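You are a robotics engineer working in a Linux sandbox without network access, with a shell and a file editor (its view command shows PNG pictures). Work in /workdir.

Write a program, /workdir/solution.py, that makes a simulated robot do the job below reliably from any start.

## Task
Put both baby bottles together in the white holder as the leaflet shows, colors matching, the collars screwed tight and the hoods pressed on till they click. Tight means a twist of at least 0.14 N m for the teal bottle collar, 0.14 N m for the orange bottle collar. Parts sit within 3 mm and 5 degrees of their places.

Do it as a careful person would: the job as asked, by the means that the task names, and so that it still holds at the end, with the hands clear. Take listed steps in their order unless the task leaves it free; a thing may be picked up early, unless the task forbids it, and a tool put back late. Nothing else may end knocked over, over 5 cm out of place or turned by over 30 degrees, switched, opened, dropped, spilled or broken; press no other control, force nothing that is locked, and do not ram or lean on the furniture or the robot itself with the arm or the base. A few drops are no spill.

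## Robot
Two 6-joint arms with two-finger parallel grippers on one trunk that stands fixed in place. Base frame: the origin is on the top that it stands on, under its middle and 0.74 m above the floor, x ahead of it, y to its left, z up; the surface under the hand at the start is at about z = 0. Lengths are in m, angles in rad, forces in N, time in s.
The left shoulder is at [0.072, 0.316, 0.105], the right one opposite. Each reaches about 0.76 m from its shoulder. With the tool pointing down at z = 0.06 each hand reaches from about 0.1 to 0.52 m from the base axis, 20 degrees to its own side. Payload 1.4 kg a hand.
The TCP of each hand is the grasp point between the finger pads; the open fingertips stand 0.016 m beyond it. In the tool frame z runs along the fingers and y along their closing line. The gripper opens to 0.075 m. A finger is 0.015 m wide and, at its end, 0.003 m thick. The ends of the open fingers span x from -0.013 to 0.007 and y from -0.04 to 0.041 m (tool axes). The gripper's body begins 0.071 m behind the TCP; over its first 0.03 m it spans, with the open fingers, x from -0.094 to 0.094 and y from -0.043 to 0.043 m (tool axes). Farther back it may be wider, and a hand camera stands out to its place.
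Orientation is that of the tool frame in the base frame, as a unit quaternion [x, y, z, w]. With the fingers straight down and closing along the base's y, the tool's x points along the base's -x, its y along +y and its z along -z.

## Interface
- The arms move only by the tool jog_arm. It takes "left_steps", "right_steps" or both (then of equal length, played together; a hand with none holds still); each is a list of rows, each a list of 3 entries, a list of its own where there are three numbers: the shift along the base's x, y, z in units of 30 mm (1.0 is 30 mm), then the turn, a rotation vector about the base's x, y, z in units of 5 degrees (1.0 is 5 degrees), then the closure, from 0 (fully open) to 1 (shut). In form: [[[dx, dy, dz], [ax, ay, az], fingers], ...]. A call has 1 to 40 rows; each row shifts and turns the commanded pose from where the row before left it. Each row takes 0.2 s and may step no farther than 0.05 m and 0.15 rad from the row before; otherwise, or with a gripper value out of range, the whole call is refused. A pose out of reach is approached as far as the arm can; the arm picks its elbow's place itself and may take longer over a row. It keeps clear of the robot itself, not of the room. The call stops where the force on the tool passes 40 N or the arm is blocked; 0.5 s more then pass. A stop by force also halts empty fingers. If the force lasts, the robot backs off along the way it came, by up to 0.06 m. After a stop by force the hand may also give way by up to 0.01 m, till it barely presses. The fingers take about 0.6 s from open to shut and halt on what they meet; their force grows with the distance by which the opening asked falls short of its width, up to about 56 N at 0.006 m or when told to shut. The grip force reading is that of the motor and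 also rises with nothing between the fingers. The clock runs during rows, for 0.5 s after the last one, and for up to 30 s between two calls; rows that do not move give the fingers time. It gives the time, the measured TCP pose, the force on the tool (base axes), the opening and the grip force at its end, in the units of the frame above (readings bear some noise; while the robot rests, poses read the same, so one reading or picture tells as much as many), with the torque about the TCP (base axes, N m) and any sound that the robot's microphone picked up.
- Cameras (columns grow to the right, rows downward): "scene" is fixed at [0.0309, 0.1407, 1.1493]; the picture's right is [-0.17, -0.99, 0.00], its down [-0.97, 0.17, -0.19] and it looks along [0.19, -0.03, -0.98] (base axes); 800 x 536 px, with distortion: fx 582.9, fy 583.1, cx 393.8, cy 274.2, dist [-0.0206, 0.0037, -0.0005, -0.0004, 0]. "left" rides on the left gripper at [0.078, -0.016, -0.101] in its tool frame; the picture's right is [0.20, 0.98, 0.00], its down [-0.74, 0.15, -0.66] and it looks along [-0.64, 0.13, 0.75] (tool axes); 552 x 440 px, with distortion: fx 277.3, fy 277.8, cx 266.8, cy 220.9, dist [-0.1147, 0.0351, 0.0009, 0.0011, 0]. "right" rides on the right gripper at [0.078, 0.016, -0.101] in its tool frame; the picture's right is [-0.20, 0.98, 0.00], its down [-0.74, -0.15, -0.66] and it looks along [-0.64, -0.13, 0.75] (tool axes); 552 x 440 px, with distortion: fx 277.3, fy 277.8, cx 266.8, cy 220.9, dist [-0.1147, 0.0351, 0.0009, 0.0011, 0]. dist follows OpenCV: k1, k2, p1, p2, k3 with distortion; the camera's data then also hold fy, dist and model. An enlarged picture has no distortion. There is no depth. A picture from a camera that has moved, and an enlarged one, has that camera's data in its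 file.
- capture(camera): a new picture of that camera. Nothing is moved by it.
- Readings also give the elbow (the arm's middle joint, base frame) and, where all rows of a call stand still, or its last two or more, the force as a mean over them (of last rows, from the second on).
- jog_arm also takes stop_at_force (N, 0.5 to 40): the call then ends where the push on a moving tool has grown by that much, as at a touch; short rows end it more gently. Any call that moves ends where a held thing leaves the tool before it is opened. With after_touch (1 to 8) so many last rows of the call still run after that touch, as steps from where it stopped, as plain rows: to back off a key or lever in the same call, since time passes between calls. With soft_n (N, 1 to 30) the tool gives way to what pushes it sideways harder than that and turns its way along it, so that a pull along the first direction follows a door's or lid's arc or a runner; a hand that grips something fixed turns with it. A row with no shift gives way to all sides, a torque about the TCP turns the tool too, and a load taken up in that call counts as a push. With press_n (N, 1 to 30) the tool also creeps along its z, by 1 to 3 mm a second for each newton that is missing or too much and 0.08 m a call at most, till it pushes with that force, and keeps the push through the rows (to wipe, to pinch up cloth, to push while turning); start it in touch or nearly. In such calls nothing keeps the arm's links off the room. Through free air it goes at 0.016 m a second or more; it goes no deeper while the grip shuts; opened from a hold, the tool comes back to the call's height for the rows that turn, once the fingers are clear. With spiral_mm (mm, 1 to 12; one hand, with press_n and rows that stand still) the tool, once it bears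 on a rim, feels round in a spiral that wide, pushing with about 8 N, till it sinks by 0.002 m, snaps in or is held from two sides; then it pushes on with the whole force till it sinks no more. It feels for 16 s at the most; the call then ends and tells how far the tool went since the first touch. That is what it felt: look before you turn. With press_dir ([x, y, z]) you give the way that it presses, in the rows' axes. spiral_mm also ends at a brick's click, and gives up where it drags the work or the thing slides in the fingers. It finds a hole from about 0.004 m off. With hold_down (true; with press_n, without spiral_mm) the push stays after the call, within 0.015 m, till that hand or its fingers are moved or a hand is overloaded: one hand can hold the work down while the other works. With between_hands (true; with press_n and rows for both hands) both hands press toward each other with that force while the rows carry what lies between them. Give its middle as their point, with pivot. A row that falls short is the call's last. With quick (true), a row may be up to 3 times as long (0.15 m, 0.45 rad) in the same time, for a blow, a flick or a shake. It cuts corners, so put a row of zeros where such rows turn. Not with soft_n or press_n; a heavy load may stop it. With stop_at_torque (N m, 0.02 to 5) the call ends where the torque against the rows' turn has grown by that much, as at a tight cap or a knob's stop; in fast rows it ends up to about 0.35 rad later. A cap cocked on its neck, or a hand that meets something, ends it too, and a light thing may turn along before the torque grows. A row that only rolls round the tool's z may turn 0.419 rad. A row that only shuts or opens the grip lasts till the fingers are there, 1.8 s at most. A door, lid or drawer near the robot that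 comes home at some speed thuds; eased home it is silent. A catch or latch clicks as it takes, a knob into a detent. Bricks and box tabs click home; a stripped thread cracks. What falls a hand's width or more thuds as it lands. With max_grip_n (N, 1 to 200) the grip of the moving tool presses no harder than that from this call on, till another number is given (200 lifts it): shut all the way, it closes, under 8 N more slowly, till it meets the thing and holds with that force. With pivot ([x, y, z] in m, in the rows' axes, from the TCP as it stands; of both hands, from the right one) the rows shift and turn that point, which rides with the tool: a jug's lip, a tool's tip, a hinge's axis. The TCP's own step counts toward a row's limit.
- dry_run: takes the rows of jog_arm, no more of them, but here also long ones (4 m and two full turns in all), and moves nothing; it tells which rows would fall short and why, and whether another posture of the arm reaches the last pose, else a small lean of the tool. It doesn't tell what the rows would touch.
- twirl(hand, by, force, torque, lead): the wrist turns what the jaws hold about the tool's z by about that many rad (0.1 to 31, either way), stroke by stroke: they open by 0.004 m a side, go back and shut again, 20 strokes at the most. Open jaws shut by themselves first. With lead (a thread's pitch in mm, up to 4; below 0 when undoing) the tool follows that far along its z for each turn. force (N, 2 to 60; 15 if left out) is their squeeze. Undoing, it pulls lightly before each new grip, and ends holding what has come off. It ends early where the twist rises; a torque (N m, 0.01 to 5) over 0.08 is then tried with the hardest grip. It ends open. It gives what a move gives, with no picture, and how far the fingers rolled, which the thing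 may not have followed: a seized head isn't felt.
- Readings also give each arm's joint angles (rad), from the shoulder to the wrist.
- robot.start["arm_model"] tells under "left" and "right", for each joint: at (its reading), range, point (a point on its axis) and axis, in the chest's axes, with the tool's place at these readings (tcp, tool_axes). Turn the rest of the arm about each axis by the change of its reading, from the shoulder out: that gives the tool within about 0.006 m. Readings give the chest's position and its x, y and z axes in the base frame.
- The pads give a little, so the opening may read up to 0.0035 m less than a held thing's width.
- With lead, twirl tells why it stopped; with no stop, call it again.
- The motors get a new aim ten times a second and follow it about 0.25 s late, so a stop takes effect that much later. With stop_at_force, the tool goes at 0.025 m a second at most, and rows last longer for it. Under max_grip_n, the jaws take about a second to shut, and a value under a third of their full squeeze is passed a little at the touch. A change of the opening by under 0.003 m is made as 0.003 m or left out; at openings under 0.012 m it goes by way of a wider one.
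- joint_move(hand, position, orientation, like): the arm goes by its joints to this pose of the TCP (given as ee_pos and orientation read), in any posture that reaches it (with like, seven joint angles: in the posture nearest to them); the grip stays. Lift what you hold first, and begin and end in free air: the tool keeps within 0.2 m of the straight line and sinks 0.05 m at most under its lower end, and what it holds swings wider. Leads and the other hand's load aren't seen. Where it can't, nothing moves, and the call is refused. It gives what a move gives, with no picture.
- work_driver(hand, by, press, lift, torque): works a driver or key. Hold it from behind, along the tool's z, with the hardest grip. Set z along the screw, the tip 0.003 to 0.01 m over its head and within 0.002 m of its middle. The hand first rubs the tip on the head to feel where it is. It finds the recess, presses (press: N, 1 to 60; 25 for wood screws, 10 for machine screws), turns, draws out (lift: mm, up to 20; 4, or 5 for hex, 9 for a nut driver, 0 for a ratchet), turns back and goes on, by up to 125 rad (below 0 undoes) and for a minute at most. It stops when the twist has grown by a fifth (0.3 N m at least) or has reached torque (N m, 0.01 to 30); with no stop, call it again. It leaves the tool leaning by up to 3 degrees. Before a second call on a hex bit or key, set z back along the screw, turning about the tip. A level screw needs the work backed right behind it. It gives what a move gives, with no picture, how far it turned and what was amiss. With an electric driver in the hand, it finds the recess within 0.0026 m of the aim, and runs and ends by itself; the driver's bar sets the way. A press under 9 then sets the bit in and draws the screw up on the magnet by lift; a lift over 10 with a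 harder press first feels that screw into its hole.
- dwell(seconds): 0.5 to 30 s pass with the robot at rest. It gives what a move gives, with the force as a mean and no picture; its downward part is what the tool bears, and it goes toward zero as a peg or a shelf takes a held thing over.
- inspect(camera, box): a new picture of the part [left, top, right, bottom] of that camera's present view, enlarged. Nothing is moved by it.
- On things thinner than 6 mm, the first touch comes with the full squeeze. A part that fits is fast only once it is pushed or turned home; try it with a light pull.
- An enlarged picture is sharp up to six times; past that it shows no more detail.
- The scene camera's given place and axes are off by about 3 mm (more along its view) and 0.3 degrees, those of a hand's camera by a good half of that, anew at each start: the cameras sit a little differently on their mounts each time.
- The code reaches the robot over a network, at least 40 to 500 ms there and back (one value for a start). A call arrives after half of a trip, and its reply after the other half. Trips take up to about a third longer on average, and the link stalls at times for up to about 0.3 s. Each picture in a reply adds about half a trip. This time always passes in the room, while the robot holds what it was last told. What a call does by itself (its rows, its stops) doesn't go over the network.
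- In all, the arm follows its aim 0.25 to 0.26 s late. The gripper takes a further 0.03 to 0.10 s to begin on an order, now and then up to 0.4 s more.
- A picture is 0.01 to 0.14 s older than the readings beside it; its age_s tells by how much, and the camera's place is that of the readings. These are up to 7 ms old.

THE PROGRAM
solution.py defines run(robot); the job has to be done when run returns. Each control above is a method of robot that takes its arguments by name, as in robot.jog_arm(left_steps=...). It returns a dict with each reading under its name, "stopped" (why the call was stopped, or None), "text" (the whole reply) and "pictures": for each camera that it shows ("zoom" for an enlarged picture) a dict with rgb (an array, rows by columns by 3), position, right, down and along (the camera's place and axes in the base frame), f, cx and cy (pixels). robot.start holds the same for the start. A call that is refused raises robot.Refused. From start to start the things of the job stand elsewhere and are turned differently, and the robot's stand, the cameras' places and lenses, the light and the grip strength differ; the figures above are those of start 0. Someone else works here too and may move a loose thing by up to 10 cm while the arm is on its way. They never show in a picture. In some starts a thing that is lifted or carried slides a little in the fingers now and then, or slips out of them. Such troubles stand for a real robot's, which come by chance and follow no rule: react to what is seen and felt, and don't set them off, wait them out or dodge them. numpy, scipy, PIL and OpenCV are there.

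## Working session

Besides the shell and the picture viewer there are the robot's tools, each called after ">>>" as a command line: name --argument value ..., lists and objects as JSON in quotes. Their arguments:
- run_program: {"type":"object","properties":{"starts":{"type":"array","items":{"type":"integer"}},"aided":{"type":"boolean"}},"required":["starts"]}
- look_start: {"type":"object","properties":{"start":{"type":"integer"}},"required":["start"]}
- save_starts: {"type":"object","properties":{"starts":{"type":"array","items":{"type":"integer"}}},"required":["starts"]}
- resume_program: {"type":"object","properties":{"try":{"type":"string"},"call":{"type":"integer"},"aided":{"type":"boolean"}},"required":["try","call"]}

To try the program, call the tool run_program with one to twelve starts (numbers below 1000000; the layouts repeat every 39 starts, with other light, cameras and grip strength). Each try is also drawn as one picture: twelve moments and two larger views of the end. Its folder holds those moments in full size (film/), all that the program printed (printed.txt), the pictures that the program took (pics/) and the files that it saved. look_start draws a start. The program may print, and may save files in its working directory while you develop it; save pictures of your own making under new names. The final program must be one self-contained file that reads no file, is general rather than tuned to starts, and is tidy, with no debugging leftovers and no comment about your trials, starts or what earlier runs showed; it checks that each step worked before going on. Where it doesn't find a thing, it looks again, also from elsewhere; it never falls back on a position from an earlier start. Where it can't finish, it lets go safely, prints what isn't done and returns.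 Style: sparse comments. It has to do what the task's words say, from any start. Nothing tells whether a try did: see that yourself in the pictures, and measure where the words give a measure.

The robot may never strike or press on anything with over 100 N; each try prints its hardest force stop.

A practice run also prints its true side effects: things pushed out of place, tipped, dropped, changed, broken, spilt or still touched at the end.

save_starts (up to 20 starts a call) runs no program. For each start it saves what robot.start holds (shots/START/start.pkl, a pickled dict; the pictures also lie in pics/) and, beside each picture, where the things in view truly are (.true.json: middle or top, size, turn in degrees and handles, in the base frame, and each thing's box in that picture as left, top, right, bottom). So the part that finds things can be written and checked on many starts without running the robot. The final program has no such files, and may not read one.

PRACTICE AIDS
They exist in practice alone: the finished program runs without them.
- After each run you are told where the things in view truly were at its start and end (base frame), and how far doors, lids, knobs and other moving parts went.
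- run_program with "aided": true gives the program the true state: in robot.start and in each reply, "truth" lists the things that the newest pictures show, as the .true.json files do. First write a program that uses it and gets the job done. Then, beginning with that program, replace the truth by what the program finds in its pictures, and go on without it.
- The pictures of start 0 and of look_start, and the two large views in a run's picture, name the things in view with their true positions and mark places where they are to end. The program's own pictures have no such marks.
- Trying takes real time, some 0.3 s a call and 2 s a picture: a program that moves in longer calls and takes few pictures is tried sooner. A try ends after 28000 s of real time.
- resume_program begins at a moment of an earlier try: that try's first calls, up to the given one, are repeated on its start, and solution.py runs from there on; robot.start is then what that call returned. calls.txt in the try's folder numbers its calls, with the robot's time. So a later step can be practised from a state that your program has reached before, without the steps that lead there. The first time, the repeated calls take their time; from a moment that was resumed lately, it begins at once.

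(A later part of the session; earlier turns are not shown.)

```bash
cd /workdir && ls -la . src dev && wc -l src/*.py && cat mk
```

```text
.:
total 148
drwxr-xr-x 10 agent agent  4096 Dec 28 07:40 .
drwxr-xr-x 22 root  root   4096 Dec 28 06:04 ..
drwxr-xr-x  2 agent agent  4096 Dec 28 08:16 __pycache__
drwxr-xr-x  2 agent agent  4096 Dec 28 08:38 dev
-rwxr-xr-x  1 agent agent   160 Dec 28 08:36 mk
drwxr-xr-x  2 agent agent  4096 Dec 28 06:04 pics
-rwxr-xr-x  1 agent agent   141 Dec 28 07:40 pr
drwxr-xr-x 21 agent agent  4096 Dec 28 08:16 runs
drwxr-xr-x 41 agent agent  4096 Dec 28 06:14 shots
-rw-r--r--  1 agent agent 98206 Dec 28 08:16 solution.py
drwxr-xr-x  2 agent agent  4096 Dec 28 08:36 src
drwxr-xr-x  3 agent agent  4096 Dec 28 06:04 start0
drwxr-xr-x  2 agent agent  4096 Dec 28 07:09 v

dev:
total 744
drwxr-xr-x  2 agent agent   4096 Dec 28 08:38 .
drwxr-xr-x 10 agent agent   4096 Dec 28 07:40 ..
-rw-r--r--  1 agent agent   3223 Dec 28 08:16 _e6.py
-rw-r--r--  1 agent agent  38420 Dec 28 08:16 _state.py
-rw-r--r--  1 agent agent   2170 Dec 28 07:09 aid.py
-rw-r--r--  1 agent agent   1568 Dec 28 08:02 arc.py
-rw-r--r--  1 agent agent 561143 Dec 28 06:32 cal1.pkl
-rw-r--r--  1 agent agent   2620 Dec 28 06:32 cal1.py
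-rw-r--r--  1 agent agent   1008 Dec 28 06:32 cal2.py
-rw-r--r--  1 agent agent   1729 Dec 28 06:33 cal3.py
-rw-r--r--  1 agent agent   1644 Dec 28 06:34 cal4.py
-rw-r--r--  1 agent agent   1459 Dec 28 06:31 col.py
-rw-r--r--  1 agent agent   1893 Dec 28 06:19 e1.py
-rw-r--r--  1 agent agent   2758 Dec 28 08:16 e10.py
-rw-r--r--  1 agent agent   1061 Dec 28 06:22 e2.py
-rw-r--r--  1 agent agent   2247 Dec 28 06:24 e3.py
-rw-r--r--  1 agent agent   2780 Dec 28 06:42 e4.py
-rw-r--r--  1 agent agent    996 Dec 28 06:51 e5.py
-rw-r--r--  1 agent agent   4769 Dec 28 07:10 e6.py
-rw-r--r--  1 agent agent   1344 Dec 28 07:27 e7.py
-rw-r--r--  1 agent agent   2350 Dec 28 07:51 e8.py
-rw-r--r--  1 agent agent   2914 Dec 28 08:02 e9.py
-rw-r--r--  1 agent agent   1251 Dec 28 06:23 g1.py
-rw-r--r--  1 agent agent   1547 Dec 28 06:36 g2.py
-rw-r--r--  1 agent agent    794 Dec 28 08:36 lib.py
-rw-r--r--  1 agent agent    711 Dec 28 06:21 mont.py
-rw-r--r--  1 agent agent    483 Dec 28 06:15 mont2.py
-rw-r--r--  1 agent agent  10792 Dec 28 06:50 prof.pkl
-rw-r--r--  1 agent agent   3192 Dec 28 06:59 prof.py
-rwxr-xr-x  1 agent agent    342 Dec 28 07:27 res.sh
-rw-r--r--  1 agent agent   1602 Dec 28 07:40 resume.py
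-rw-r--r--  1 agent agent    597 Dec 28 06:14 show.py
-rw-r--r--  1 agent agent    835 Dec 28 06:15 stats.py
-rw-r--r--  1 agent agent    829 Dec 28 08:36 td.py
-rw-r--r--  1 agent agent   2608 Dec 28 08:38 td2.py
-rw-r--r--  1 agent agent    681 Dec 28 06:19 tk.py
-rw-r--r--  1 agent agent   1510 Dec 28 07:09 tp.py
-rw-r--r--  1 agent agent   3911 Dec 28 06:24 util.py

src:
total 76
drwxr-xr-x  2 agent agent  4096 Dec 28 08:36 .
drwxr-xr-x 10 agent agent  4096 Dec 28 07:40 ..
-rw-r--r--  1 agent agent  9271 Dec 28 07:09 arm.py
-rw-r--r--  1 agent agent  3454 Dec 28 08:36 cal.py
-rw-r--r--  1 agent agent  8232 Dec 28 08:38 find.py
-rw-r--r--  1 agent agent  7118 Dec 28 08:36 job.py
-rw-r--r--  1 agent agent  3978 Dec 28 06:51 kin.py
-rw-r--r--  1 agent agent  3549 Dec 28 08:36 parts.py
-rw-r--r--  1 agent agent 11008 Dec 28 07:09 rig.py
-rw-r--r--  1 agent agent 12036 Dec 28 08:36 vis.py
  211 src/arm.py
   83 src/cal.py
  143 src/find.py
  138 src/job.py
   97 src/kin.py
   76 src/parts.py
  222 src/rig.py
  254 src/vis.py
 1224 total
#!/bin/sh
cd /workdir; cat src/kin.py src/vis.py src/arm.py src/cal.py src/parts.py src/find.py src/rig.py "$@" > solution.py; python -m py_compile solution.py
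```

```bash
cd /workdir && cat src/kin.py src/vis.py
```

```text
import numpy as np
import cv2
from scipy.spatial.transform import Rotation as Rot

UP = np.array([0.0, 0.0, 1.0])


def unit(v):
    v = np.asarray(v, float)
    return v / np.maximum(np.linalg.norm(v, axis=-1, keepdims=True), 1e-12)


def rot(v):
    return Rot.from_rotvec(v).as_matrix()


def rotvec(R):
    return Rot.from_matrix(R).as_rotvec()


def pose(R, p):
    T = np.zeros(np.broadcast_shapes(np.shape(R)[:-2], np.shape(p)[:-1]) + (4, 4))
    T[..., :3, :3], T[..., :3, 3], T[..., 3, 3] = R, p, 1
    return T


def inv(T):
    return pose(T[:3, :3].T, -T[:3, :3].T @ T[:3, 3])


def tool_axes(heading, tilt=0.0):
    """Closing line level; the fingers lean from straight down toward the heading."""
    return rot(np.multiply.outer(heading, UP)) @ rot(np.multiply.outer(tilt, [0, -1, 0])) @ np.diag([-1.0, 1.0, -1.0])


class Kin:
    UPPER, FORE, BEND, WRIST, HAND, CRANK = 0.264, 0.25224, 0.24017, 0.074, 0.1663, 0.044
    LO = np.array([-2.583, -1.536, 0.035, -1.536, 0.035, -2.059])
    HI = np.array([3.019, 2.059, 3.054, 1.536, 3.107, 2.059])

    def __init__(self, side):
        self.s = 1.0 if side == 'right' else -1.0
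        self.base = np.array([0.06, -0.3 * self.s, 0.105])

    def chain(self, q):
        """Joint points, joint axes and tool pose for joint angles q (..., 6)."""
        q = np.asarray(q, float)
        a = self.s * q[..., 0]
        zero = np.zeros_like(a)
        out = np.stack([np.cos(a), np.sin(a), zero], -1)
        lat = np.stack([-np.sin(a), np.cos(a), zero], -1)
        ray = lambda t: out * np.sin(t)[..., None] + UP * np.cos(t)[..., None]
        sh = self.base + 0.02 * out
        el = sh + self.UPPER * ray(q[..., 1])
        w4 = el + self.FORE * ray(q[..., 1] + q[..., 2] - self.BEND)
        phi = q[..., 1] + q[..., 2] + q[..., 3]
        d, n = ray(phi), ray(phi + np.pi / 2)
        w5 = w4 + self.WRIST * d
        b = (self.s * (q[..., 4] - np.pi / 2))[..., None]
        z = d * np.cos(b) - lat * np.sin(b)
        y0 = lat * np.cos(b) + d * np.sin(b)
        c = (self.s * q[..., 5])[..., None]
        x = n * np.cos(c) + y0 * np.sin(c)
        R = np.stack([x, np.cross(z, x), z], -1)
        p = w5 + self.HAND * z + self.CRANK * x
        points = np.stack([self.base + 0 * sh, sh, el, w4, w5, w5], -2)
        axes = np.stack([self.s * UP + 0 * sh, lat, lat, lat, self.s * n, self.s * z], -2)
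        return points, axes, R, p

    def fk(self, q):
        return pose(*self.chain(q)[2:])

    def ik(self, R, p):
        """Joint angles (..., 6) with the elbow up, and the margin to the nearest limit."""
        R, p = np.asarray(R, float), np.asarray(p, float)
        x, z = R[..., 0], R[..., 2]
        w = p - self.HAND * z - self.CRANK * x - self.base
        a = np.arctan2(w[..., 1], w[..., 0])
        zero = np.zeros_like(a)
        out = np.stack([np.cos(a), np.sin(a), zero], -1)
        lat = np.stack([-np.sin(a), np.cos(a), zero], -1)
        dot = lambda u, v: np.sum(u * v, -1)
        b = -np.arcsin(np.clip(dot(z, lat), -1, 1))
        phi = (np.arctan2(dot(z, out), z[..., 2] + zero) + 0.8) % (2 * np.pi) - 0.8
        d = out * np.sin(phi)[..., None] + UP * np.cos(phi)[..., None]
        n = out * np.cos(phi)[..., None] - UP * np.sin(phi)[..., None]
        y0 = lat * np.cos(b)[..., None] + d * np.sin(b)[..., None]
        c = np.arctan2(dot(x, y0), dot(x, n))
        r = dot(w, out) - 0.02 - self.WRIST * np.sin(phi)
        h = w[..., 2] - self.WRIST * np.cos(phi)
        cos = (r * r + h * h - self.UPPER ** 2 - self.FORE ** 2) / (2 * self.UPPER * self.FORE)
        e = np.arccos(np.clip(cos, -1, 1))
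        q2 = np.arctan2(r, h) - np.arctan2(self.FORE * np.sin(e), self.UPPER + self.FORE * np.cos(e))
        q3 = e + self.BEND
        q = np.stack([self.s * a, q2, q3, phi - q2 - q3, np.pi / 2 + self.s * b, self.s * c], -1)
        margin = np.minimum(q - self.LO, self.HI - q).min(-1)
        return q, np.minimum(margin, np.where(np.abs(cos) < 1, e - 0.3, -1.0))


TINT = np.array([[-.7, .7, .2], [-.75, .45, .45], [.7, 0, -.7], [-.65, 0, .75], [0, .3, .95], [-.4, .2, .9]])
GREEN, TEAL, ORANGE, BLUE, WHITE, CREAM = range(6)


def twist(x):
    return pose(rot(x[3:]), x[:3])


def untwist(T):
    return np.r_[T[:3, 3], rotvec(T[:3, :3])]


def carry(T, P):
    return np.asarray(P) @ T[:3, :3].T + T[:3, 3]


class View:
    """An undistorted picture with its camera."""

    def __init__(self, pic):
        self.rgb, self.f, self.c = pic['rgb'], pic['f'], np.array([pic['cx'], pic['cy']])
        self.h, self.w = self.rgb.shape[:2]
        self.k = pic.get('dist')
        if self.k is not None:
            K = lambda fy: np.array([[self.f, 0, self.c[0]], [0, fy, self.c[1]], [0, 0, 1]])
            self.rgb = cv2.undistort(self.rgb, K(pic['fy']), np.asarray(self.k, float), None, K(self.f))
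        u, _, vt = np.linalg.svd(np.stack([pic['right'], pic['down'], pic['along']], 1))
        self.T = pose(u @ vt, pic['position'])
        self.blurs = {}

    def soft(self, sigma):
        if sigma not in self.blurs:
            self.blurs[sigma] = cv2.GaussianBlur(self.rgb.astype(np.float32), (0, 0), sigma) + 12
        return self.blurs[sigma]

    def logs(self, sigma):
        return np.log(self.soft(sigma))

    def pixel(self, C):
        return self.f * C[..., :2] / np.maximum(C[..., 2:], 1e-3) + self.c

    def distort(self, uv):
        r2 = np.minimum(np.sum((uv - self.c) ** 2, -1, keepdims=True) / self.f ** 2, 2)
        return uv if self.k is None else self.c + (uv - self.c) * (1 + self.k[0] * r2 + self.k[1] * r2 ** 2)

    def project(self, P):
        return self.pixel(carry(inv(self.T), P))

    def inside(self, uv, edge=2):
        return (uv[..., 0] > edge) & (uv[..., 0] < self.w - 1 - edge) & (uv[..., 1] > edge) & (uv[..., 1] < self.h - 1 - edge)

    def at_height(self, uv, z):
        d = np.concatenate([(np.asarray(uv, float) - self.c) / self.f, np.ones(np.shape(uv)[:-1] + (1,))], -1) @ self.T[:3, :3].T
        return self.T[:3, 3] + d * ((z - self.T[2, 3]) / d[..., 2:])


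def sample(image, uv):
    uv = uv.astype(np.float32)
    return cv2.remap(image, uv[..., 0], uv[..., 1], cv2.INTER_LINEAR, borderMode=cv2.BORDER_REPLICATE)


def circle_edge(r, z, tint, sign=1, n=48, centre=(0, 0)):
    """Edge samples: point, tangent, direction away from the tinted side, tint."""
    a = (np.arange(n) + 0.5) * 2 * np.pi / n
    out = np.stack([np.cos(a), np.sin(a), 0 * a], 1)
    return np.c_[r * out + [centre[0], centre[1], z], np.cross(UP, out), sign * out, np.full(n, tint)]


def line_edge(a, b, out, tint, n):
    a, b = np.asarray(a, float), np.asarray(b, float)
    t = ((np.arange(n) + 0.5) / n)[:, None]
    return np.c_[a + (b - a) * t, np.tile(np.r_[unit(b - a), out, tint], (n, 1))]


class Holder:
    HALF, TOP, HOLE, RING, BORE = (0.0996, 0.0476), 0.032, 0.052, 0.0377, 0.0305

    def edges(self, eye):
        (a, b), z = self.HALF, self.TOP
        E = []
        for x, tint in ((-self.HOLE, TEAL), (self.HOLE, ORANGE)):
            E += [circle_edge(self.RING, z, tint, 1, 48, (x, 0)), circle_edge(self.BORE, z, tint, -1, 32, (x, 0))]
        for s in (-1, 1):
            if s * eye[1] < b:
                E.append(line_edge([-a, s * b, z], [a, s * b, z], [0, s, 0], WHITE, 40))
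            if s * eye[0] < a:
                E.append(line_edge([s * a, -b, z], [s * a, b, z], [s, 0, 0], WHITE, 20))
        return np.vstack(E)

    def hides(self, eye, P, reach, grow):
        """Whether the points lie below the top and behind or inside the block."""
        d = P - eye
        ta, tb = (np.array([[-self.HALF[0], -self.HALF[1], 0], [*self.HALF, self.TOP + grow]])[:, None] - eye) / (d + 1e-12)
        return np.minimum(ta, tb).max(1) < np.minimum(np.maximum(ta, tb).min(1), reach)


class Lathe:
    """A solid of revolution; profile and rings (r, z, tint, side of the tint) in mm."""

    def __init__(self, profile, tint, rings=()):
        P = np.array(profile, float) / 1000
        self.P = np.vstack([[0, P[0, 1]], P, [0, P[-1, 1]]])
        self.step = np.diff(self.P, axis=0)
        self.normal = unit(self.step[:, ::-1] * [1, -1])
        self.tint = np.broadcast_to(tint, len(self.step))
        self.rings, self.radius, self.height = rings, P[:, 0].max(), P[-1, 1]

    def hides(self, eye, P, reach=1.0, grow=0.0):
        """Whether the rays from the eye to P, times reach, pass through the solid."""
        d = (P - eye)[:, None]
        keep = self.step[:, 1] > 0
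        (r, z), (dr, dz) = self.P[:-1][keep].T, self.step[keep].T
        rise = np.where(np.abs(d[..., 2]) < 1e-9, 1e-9, d[..., 2])
        ta, tb = (z - eye[2]) / rise, (z + dz - eye[2]) / rise
        lo, hi = np.maximum(np.minimum(ta, tb), 0), np.minimum(np.maximum(ta, tb), np.reshape(reach, (-1, 1)))
        r0, r1 = r + grow + dr / dz * (eye[2] - z), dr / dz * rise
        a, b, c = np.sum(d[..., :2] ** 2, -1) - r1 ** 2, d[..., :2] @ eye[:2] - r0 * r1, eye[:2] @ eye[:2] - r0 ** 2
        mid = np.clip(-b / np.where(np.abs(a) < 1e-12, 1e-12, a), lo, hi)
        least = np.minimum.reduce([(a * t + 2 * b) * t + c for t in (lo, hi, mid)])
        return ((least < 0) & (lo < hi)).any(1)

    def edges(self, eye):
        E, rho, phi = [], np.hypot(*eye[:2]) + 1e-9, np.arctan2(eye[1], eye[0])
        facing = lambda C, n: n[0] * np.sum((eye - C[:, :3]) * C[:, 6:9], 1) + n[1] * (eye[2] - C[:, 2]) > 0
        for i in range(1, len(self.step)):
            (r, z), na, nb = self.P[i], self.normal[i - 1], self.normal[i]
            if na[0] * nb[1] - na[1] * nb[0] > 0:
                C = circle_edge(r, z, min(self.tint[i - 1:i + 1]), 1, int(r / 0.0005) + 8)
                C = C[facing(C, na) != facing(C, nb)]
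                C[:, 6:9] = unit(C[:, 6:9] * (na + nb)[0] + UP * (na + nb)[1])
                E.append(C)
            if nb[0] > 0 and abs(cos := (r - nb[1] * (eye[2] - z) / nb[0]) / rho) < 1:
                for a in (phi - np.arccos(cos), phi + np.arccos(cos)):
                    spun = lambda p: [p[0] * np.cos(a), p[0] * np.sin(a), p[1]]
                    n = int(np.linalg.norm(self.step[i]) / 0.003) + 1
                    E.append(line_edge(spun(self.P[i]), spun(self.P[i + 1]), spun(nb), self.tint[i], n))
        E = np.vstack(E)
        ray = unit(E[:, :3] - eye)
        out = unit(np.cross(ray, E[:, 3:6]))
        out *= np.sign(np.sum(out * E[:, 6:9], 1))[:, None]
        E = [E[~self.hides(eye, E[:, :3] + 0.0004 * out, 3.0)]]
        for r, z, tint, side in self.rings:
            C = circle_edge(r / 1000, z / 1000, tint, -1, int(r * 2) + 8)
            if side:
                C[:, 6:9] = -side * UP
            E.append(C[~self.hides(eye, C[:, :3] + 0.0015 * unit(eye - C[:, :3]))])
        return np.vstack(E)


def image_edges(view, E, T):
    """Pixel, outward normal and camera point of edge samples E of a body at T in the camera frame."""
    C = carry(T, E[:, :3])
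    uv = view.pixel(C)
    t = unit(view.pixel(C + 1e-4 * E[:, 3:6] @ T[:3, :3].T) - uv)
    n = np.stack([t[:, 1], -t[:, 0]], 1)
    away = view.pixel(C + 1e-4 * E[:, 6:9] @ T[:3, :3].T) - uv
    return uv, n * np.where(np.sum(n * away, 1) < 0, -1, 1)[:, None], C


def responses(view, uv, n, tint, step, half):
    """Edge strength along each normal at offsets -half..half steps."""
    sigma = 0.8 if step < 1.5 else 2 ** round(np.log2(step * 0.6))
    s = np.arange(-half - 4, half + 5) * step
    t = np.stack([-n[:, 1], n[:, 0]], 1) * 1.5 * step
    line = uv[:, None] + n[:, None] * s[None, :, None]
    col = sum(sample(view.soft(sigma), line + k * t[:, None]) for k in (-1, 0, 1)) / 3
    d = 2 * (col[:, 3:-5] - col[:, 5:-3]) / (col[:, :-8] + col[:, 8:])
    return np.einsum('nkc,nc->nk', d, TINT[tint]) * view.inside(line[:, 4:-4])


def find_edges(view, uv, n, tint, step, half):
    """Offset in pixels of the likeliest edge on each normal, and its weight."""
    r = responses(view, uv, n, tint, step, half)
    k = np.arange(-half, half + 1)
    peak = np.zeros_like(r, bool)
    peak[:, 1:-1] = (r[:, 1:-1] >= r[:, :-2]) & (r[:, 1:-1] > r[:, 2:])
    strength = np.clip(r, 0, None) ** 2
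    strength = strength / (strength + 0.12 ** 2)
    i = np.clip(np.argmax(peak * strength * np.exp(-(k / half) ** 2), 1), 1, 2 * half - 1)
    rows = np.arange(len(r))
    lo, mid, hi = r[rows, i - 1], r[rows, i], r[rows, i + 1]
    shift = np.clip(0.5 * (lo - hi) / np.minimum(lo - 2 * mid + hi, -1e-6), -0.5, 0.5)
    return (k[i] + shift) * step, peak[rows, i] * strength[rows, i]


def edge_jacobian(view, C, n, T):
    """Change of the normal offsets with a small twist of the body in its own frame."""
    g = np.c_[n, -np.sum(n * C[:, :2], 1) / C[:, 2]] * (view.f / C[:, 2:]) @ T[:3, :3]
    return np.c_[g, np.cross(carry(inv(T), C), g)]


def search(view, E, T, cov, rng, keep=3):
    """The poses near T, within its covariance, whose outline best follows the picture's edges."""
    E = E[::len(E) // 130 + 1]
    uv, n, C = image_edges(view, E, T)
    val, vec = np.linalg.eigh(cov)
    root = vec * np.sqrt(np.clip(val, 0, None))
    _, reach, axes = np.linalg.svd(edge_jacobian(view, C, n, T) @ root / np.sqrt(len(E)), full_matrices=False)
    blur = float(np.clip(2 ** np.round(np.log2(reach[0] / 3 + 1e-3)), 1, 8))
    active = reach > blur / 2
    Z, tint = rng.normal(0, 1.3, (1500, 6)) * active, TINT[E[:, 9].astype(int)].astype(np.float32)
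    for _ in range(3):
        X = Z @ axes @ root.T
        P = view.pixel(carry(T, E[:, :3] @ np.swapaxes(rot(X[:, 3:]), 1, 2) + X[:, None, :3]))
        step = sample(view.logs(blur), P - 1.3 * blur * n) - sample(view.logs(blur), P + 1.3 * blur * n)
        r = np.clip(np.einsum('hnc,nc->hn', step, tint), 0, None) * view.inside(P)
        score = np.mean(r / (r + 0.15), 1) - 0.002 * np.sum(Z ** 2, 1)
        best = []
        for _ in range(keep):
            best.append(np.argmax(score))
            score[np.linalg.norm((Z - Z[best[-1]]) * reach, axis=1) < 2 * blur] -= 1
        Z = np.repeat(Z[best], 150, 0)
        Z += rng.normal(0, 1, Z.shape) * np.minimum(blur / (reach + 1e-6), 0.7) * (np.arange(len(Z)) % 150 > 0)[:, None]
        blur = max(blur / 2, 1.0)
    return X[best]


class Fit:
    """Pose of a shape in the camera frame from a prior (T, cov), with what the picture alone says about it."""

    def __init__(self, view, shape, T, cov, hidden, rng):
        self.view, self.shape, self.prior, self.cov, self.hidden = view, shape, T, cov + np.eye(6) * 1e-10, hidden
        self.T, self.quality, self.seen, self.surprise = T, 0.0, 0.0, 0.0
        E, share = self.visible(T)
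        if len(E) >= 15:
            tries = [self.refine(x) for x in search(view, E, T, cov, rng)]
            self.T, self.quality, self.seen, self.surprise, self.info = max(tries, key=lambda t: t[1] * t[2] - 0.002 * t[3])

    def visible(self, T):
        E = self.shape.edges(inv(T)[:3, 3])
        C = carry(T, E[:, :3])
        good = self.view.inside(self.view.pixel(C), 4) & (C[:, 2] > 0.02) & ~self.hidden(carry(self.view.T, C))
        return E[good], good.mean()

    def refine(self, x):
        stiff = np.linalg.inv(self.cov)
        for i, step in enumerate((2, 2, 1.4, 1, 1)):
            T = self.prior @ twist(x)
            if i in (0, 2):
                E, share = self.visible(T)
            if len(E) < 15:
                return T, 0.0, share, 0.0, np.zeros((6, 6))
            uv, n, C = image_edges(self.view, E, T)
            d, w = find_edges(self.view, uv, n, E[:, 9].astype(int), step, 4)
            J, dx = edge_jacobian(self.view, C, n, T), np.zeros(6)
            for scale in (2, 1.4, 1, 1):
                weight = w / (1 + ((d - J @ dx) / (1.3 * step * scale)) ** 2) ** 2
                info = J.T @ (J * weight[:, None]) / 1.5
                dx = np.linalg.solve(info + stiff, J.T @ (weight * d) / 1.5 - stiff @ x)
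            x = untwist(twist(x) @ twist(dx))
        quality = np.mean(np.minimum(2 * w, 1) * (np.abs(d - J @ dx) < 1.5))
        return self.prior @ twist(x), quality, share, x @ stiff @ x, info
```

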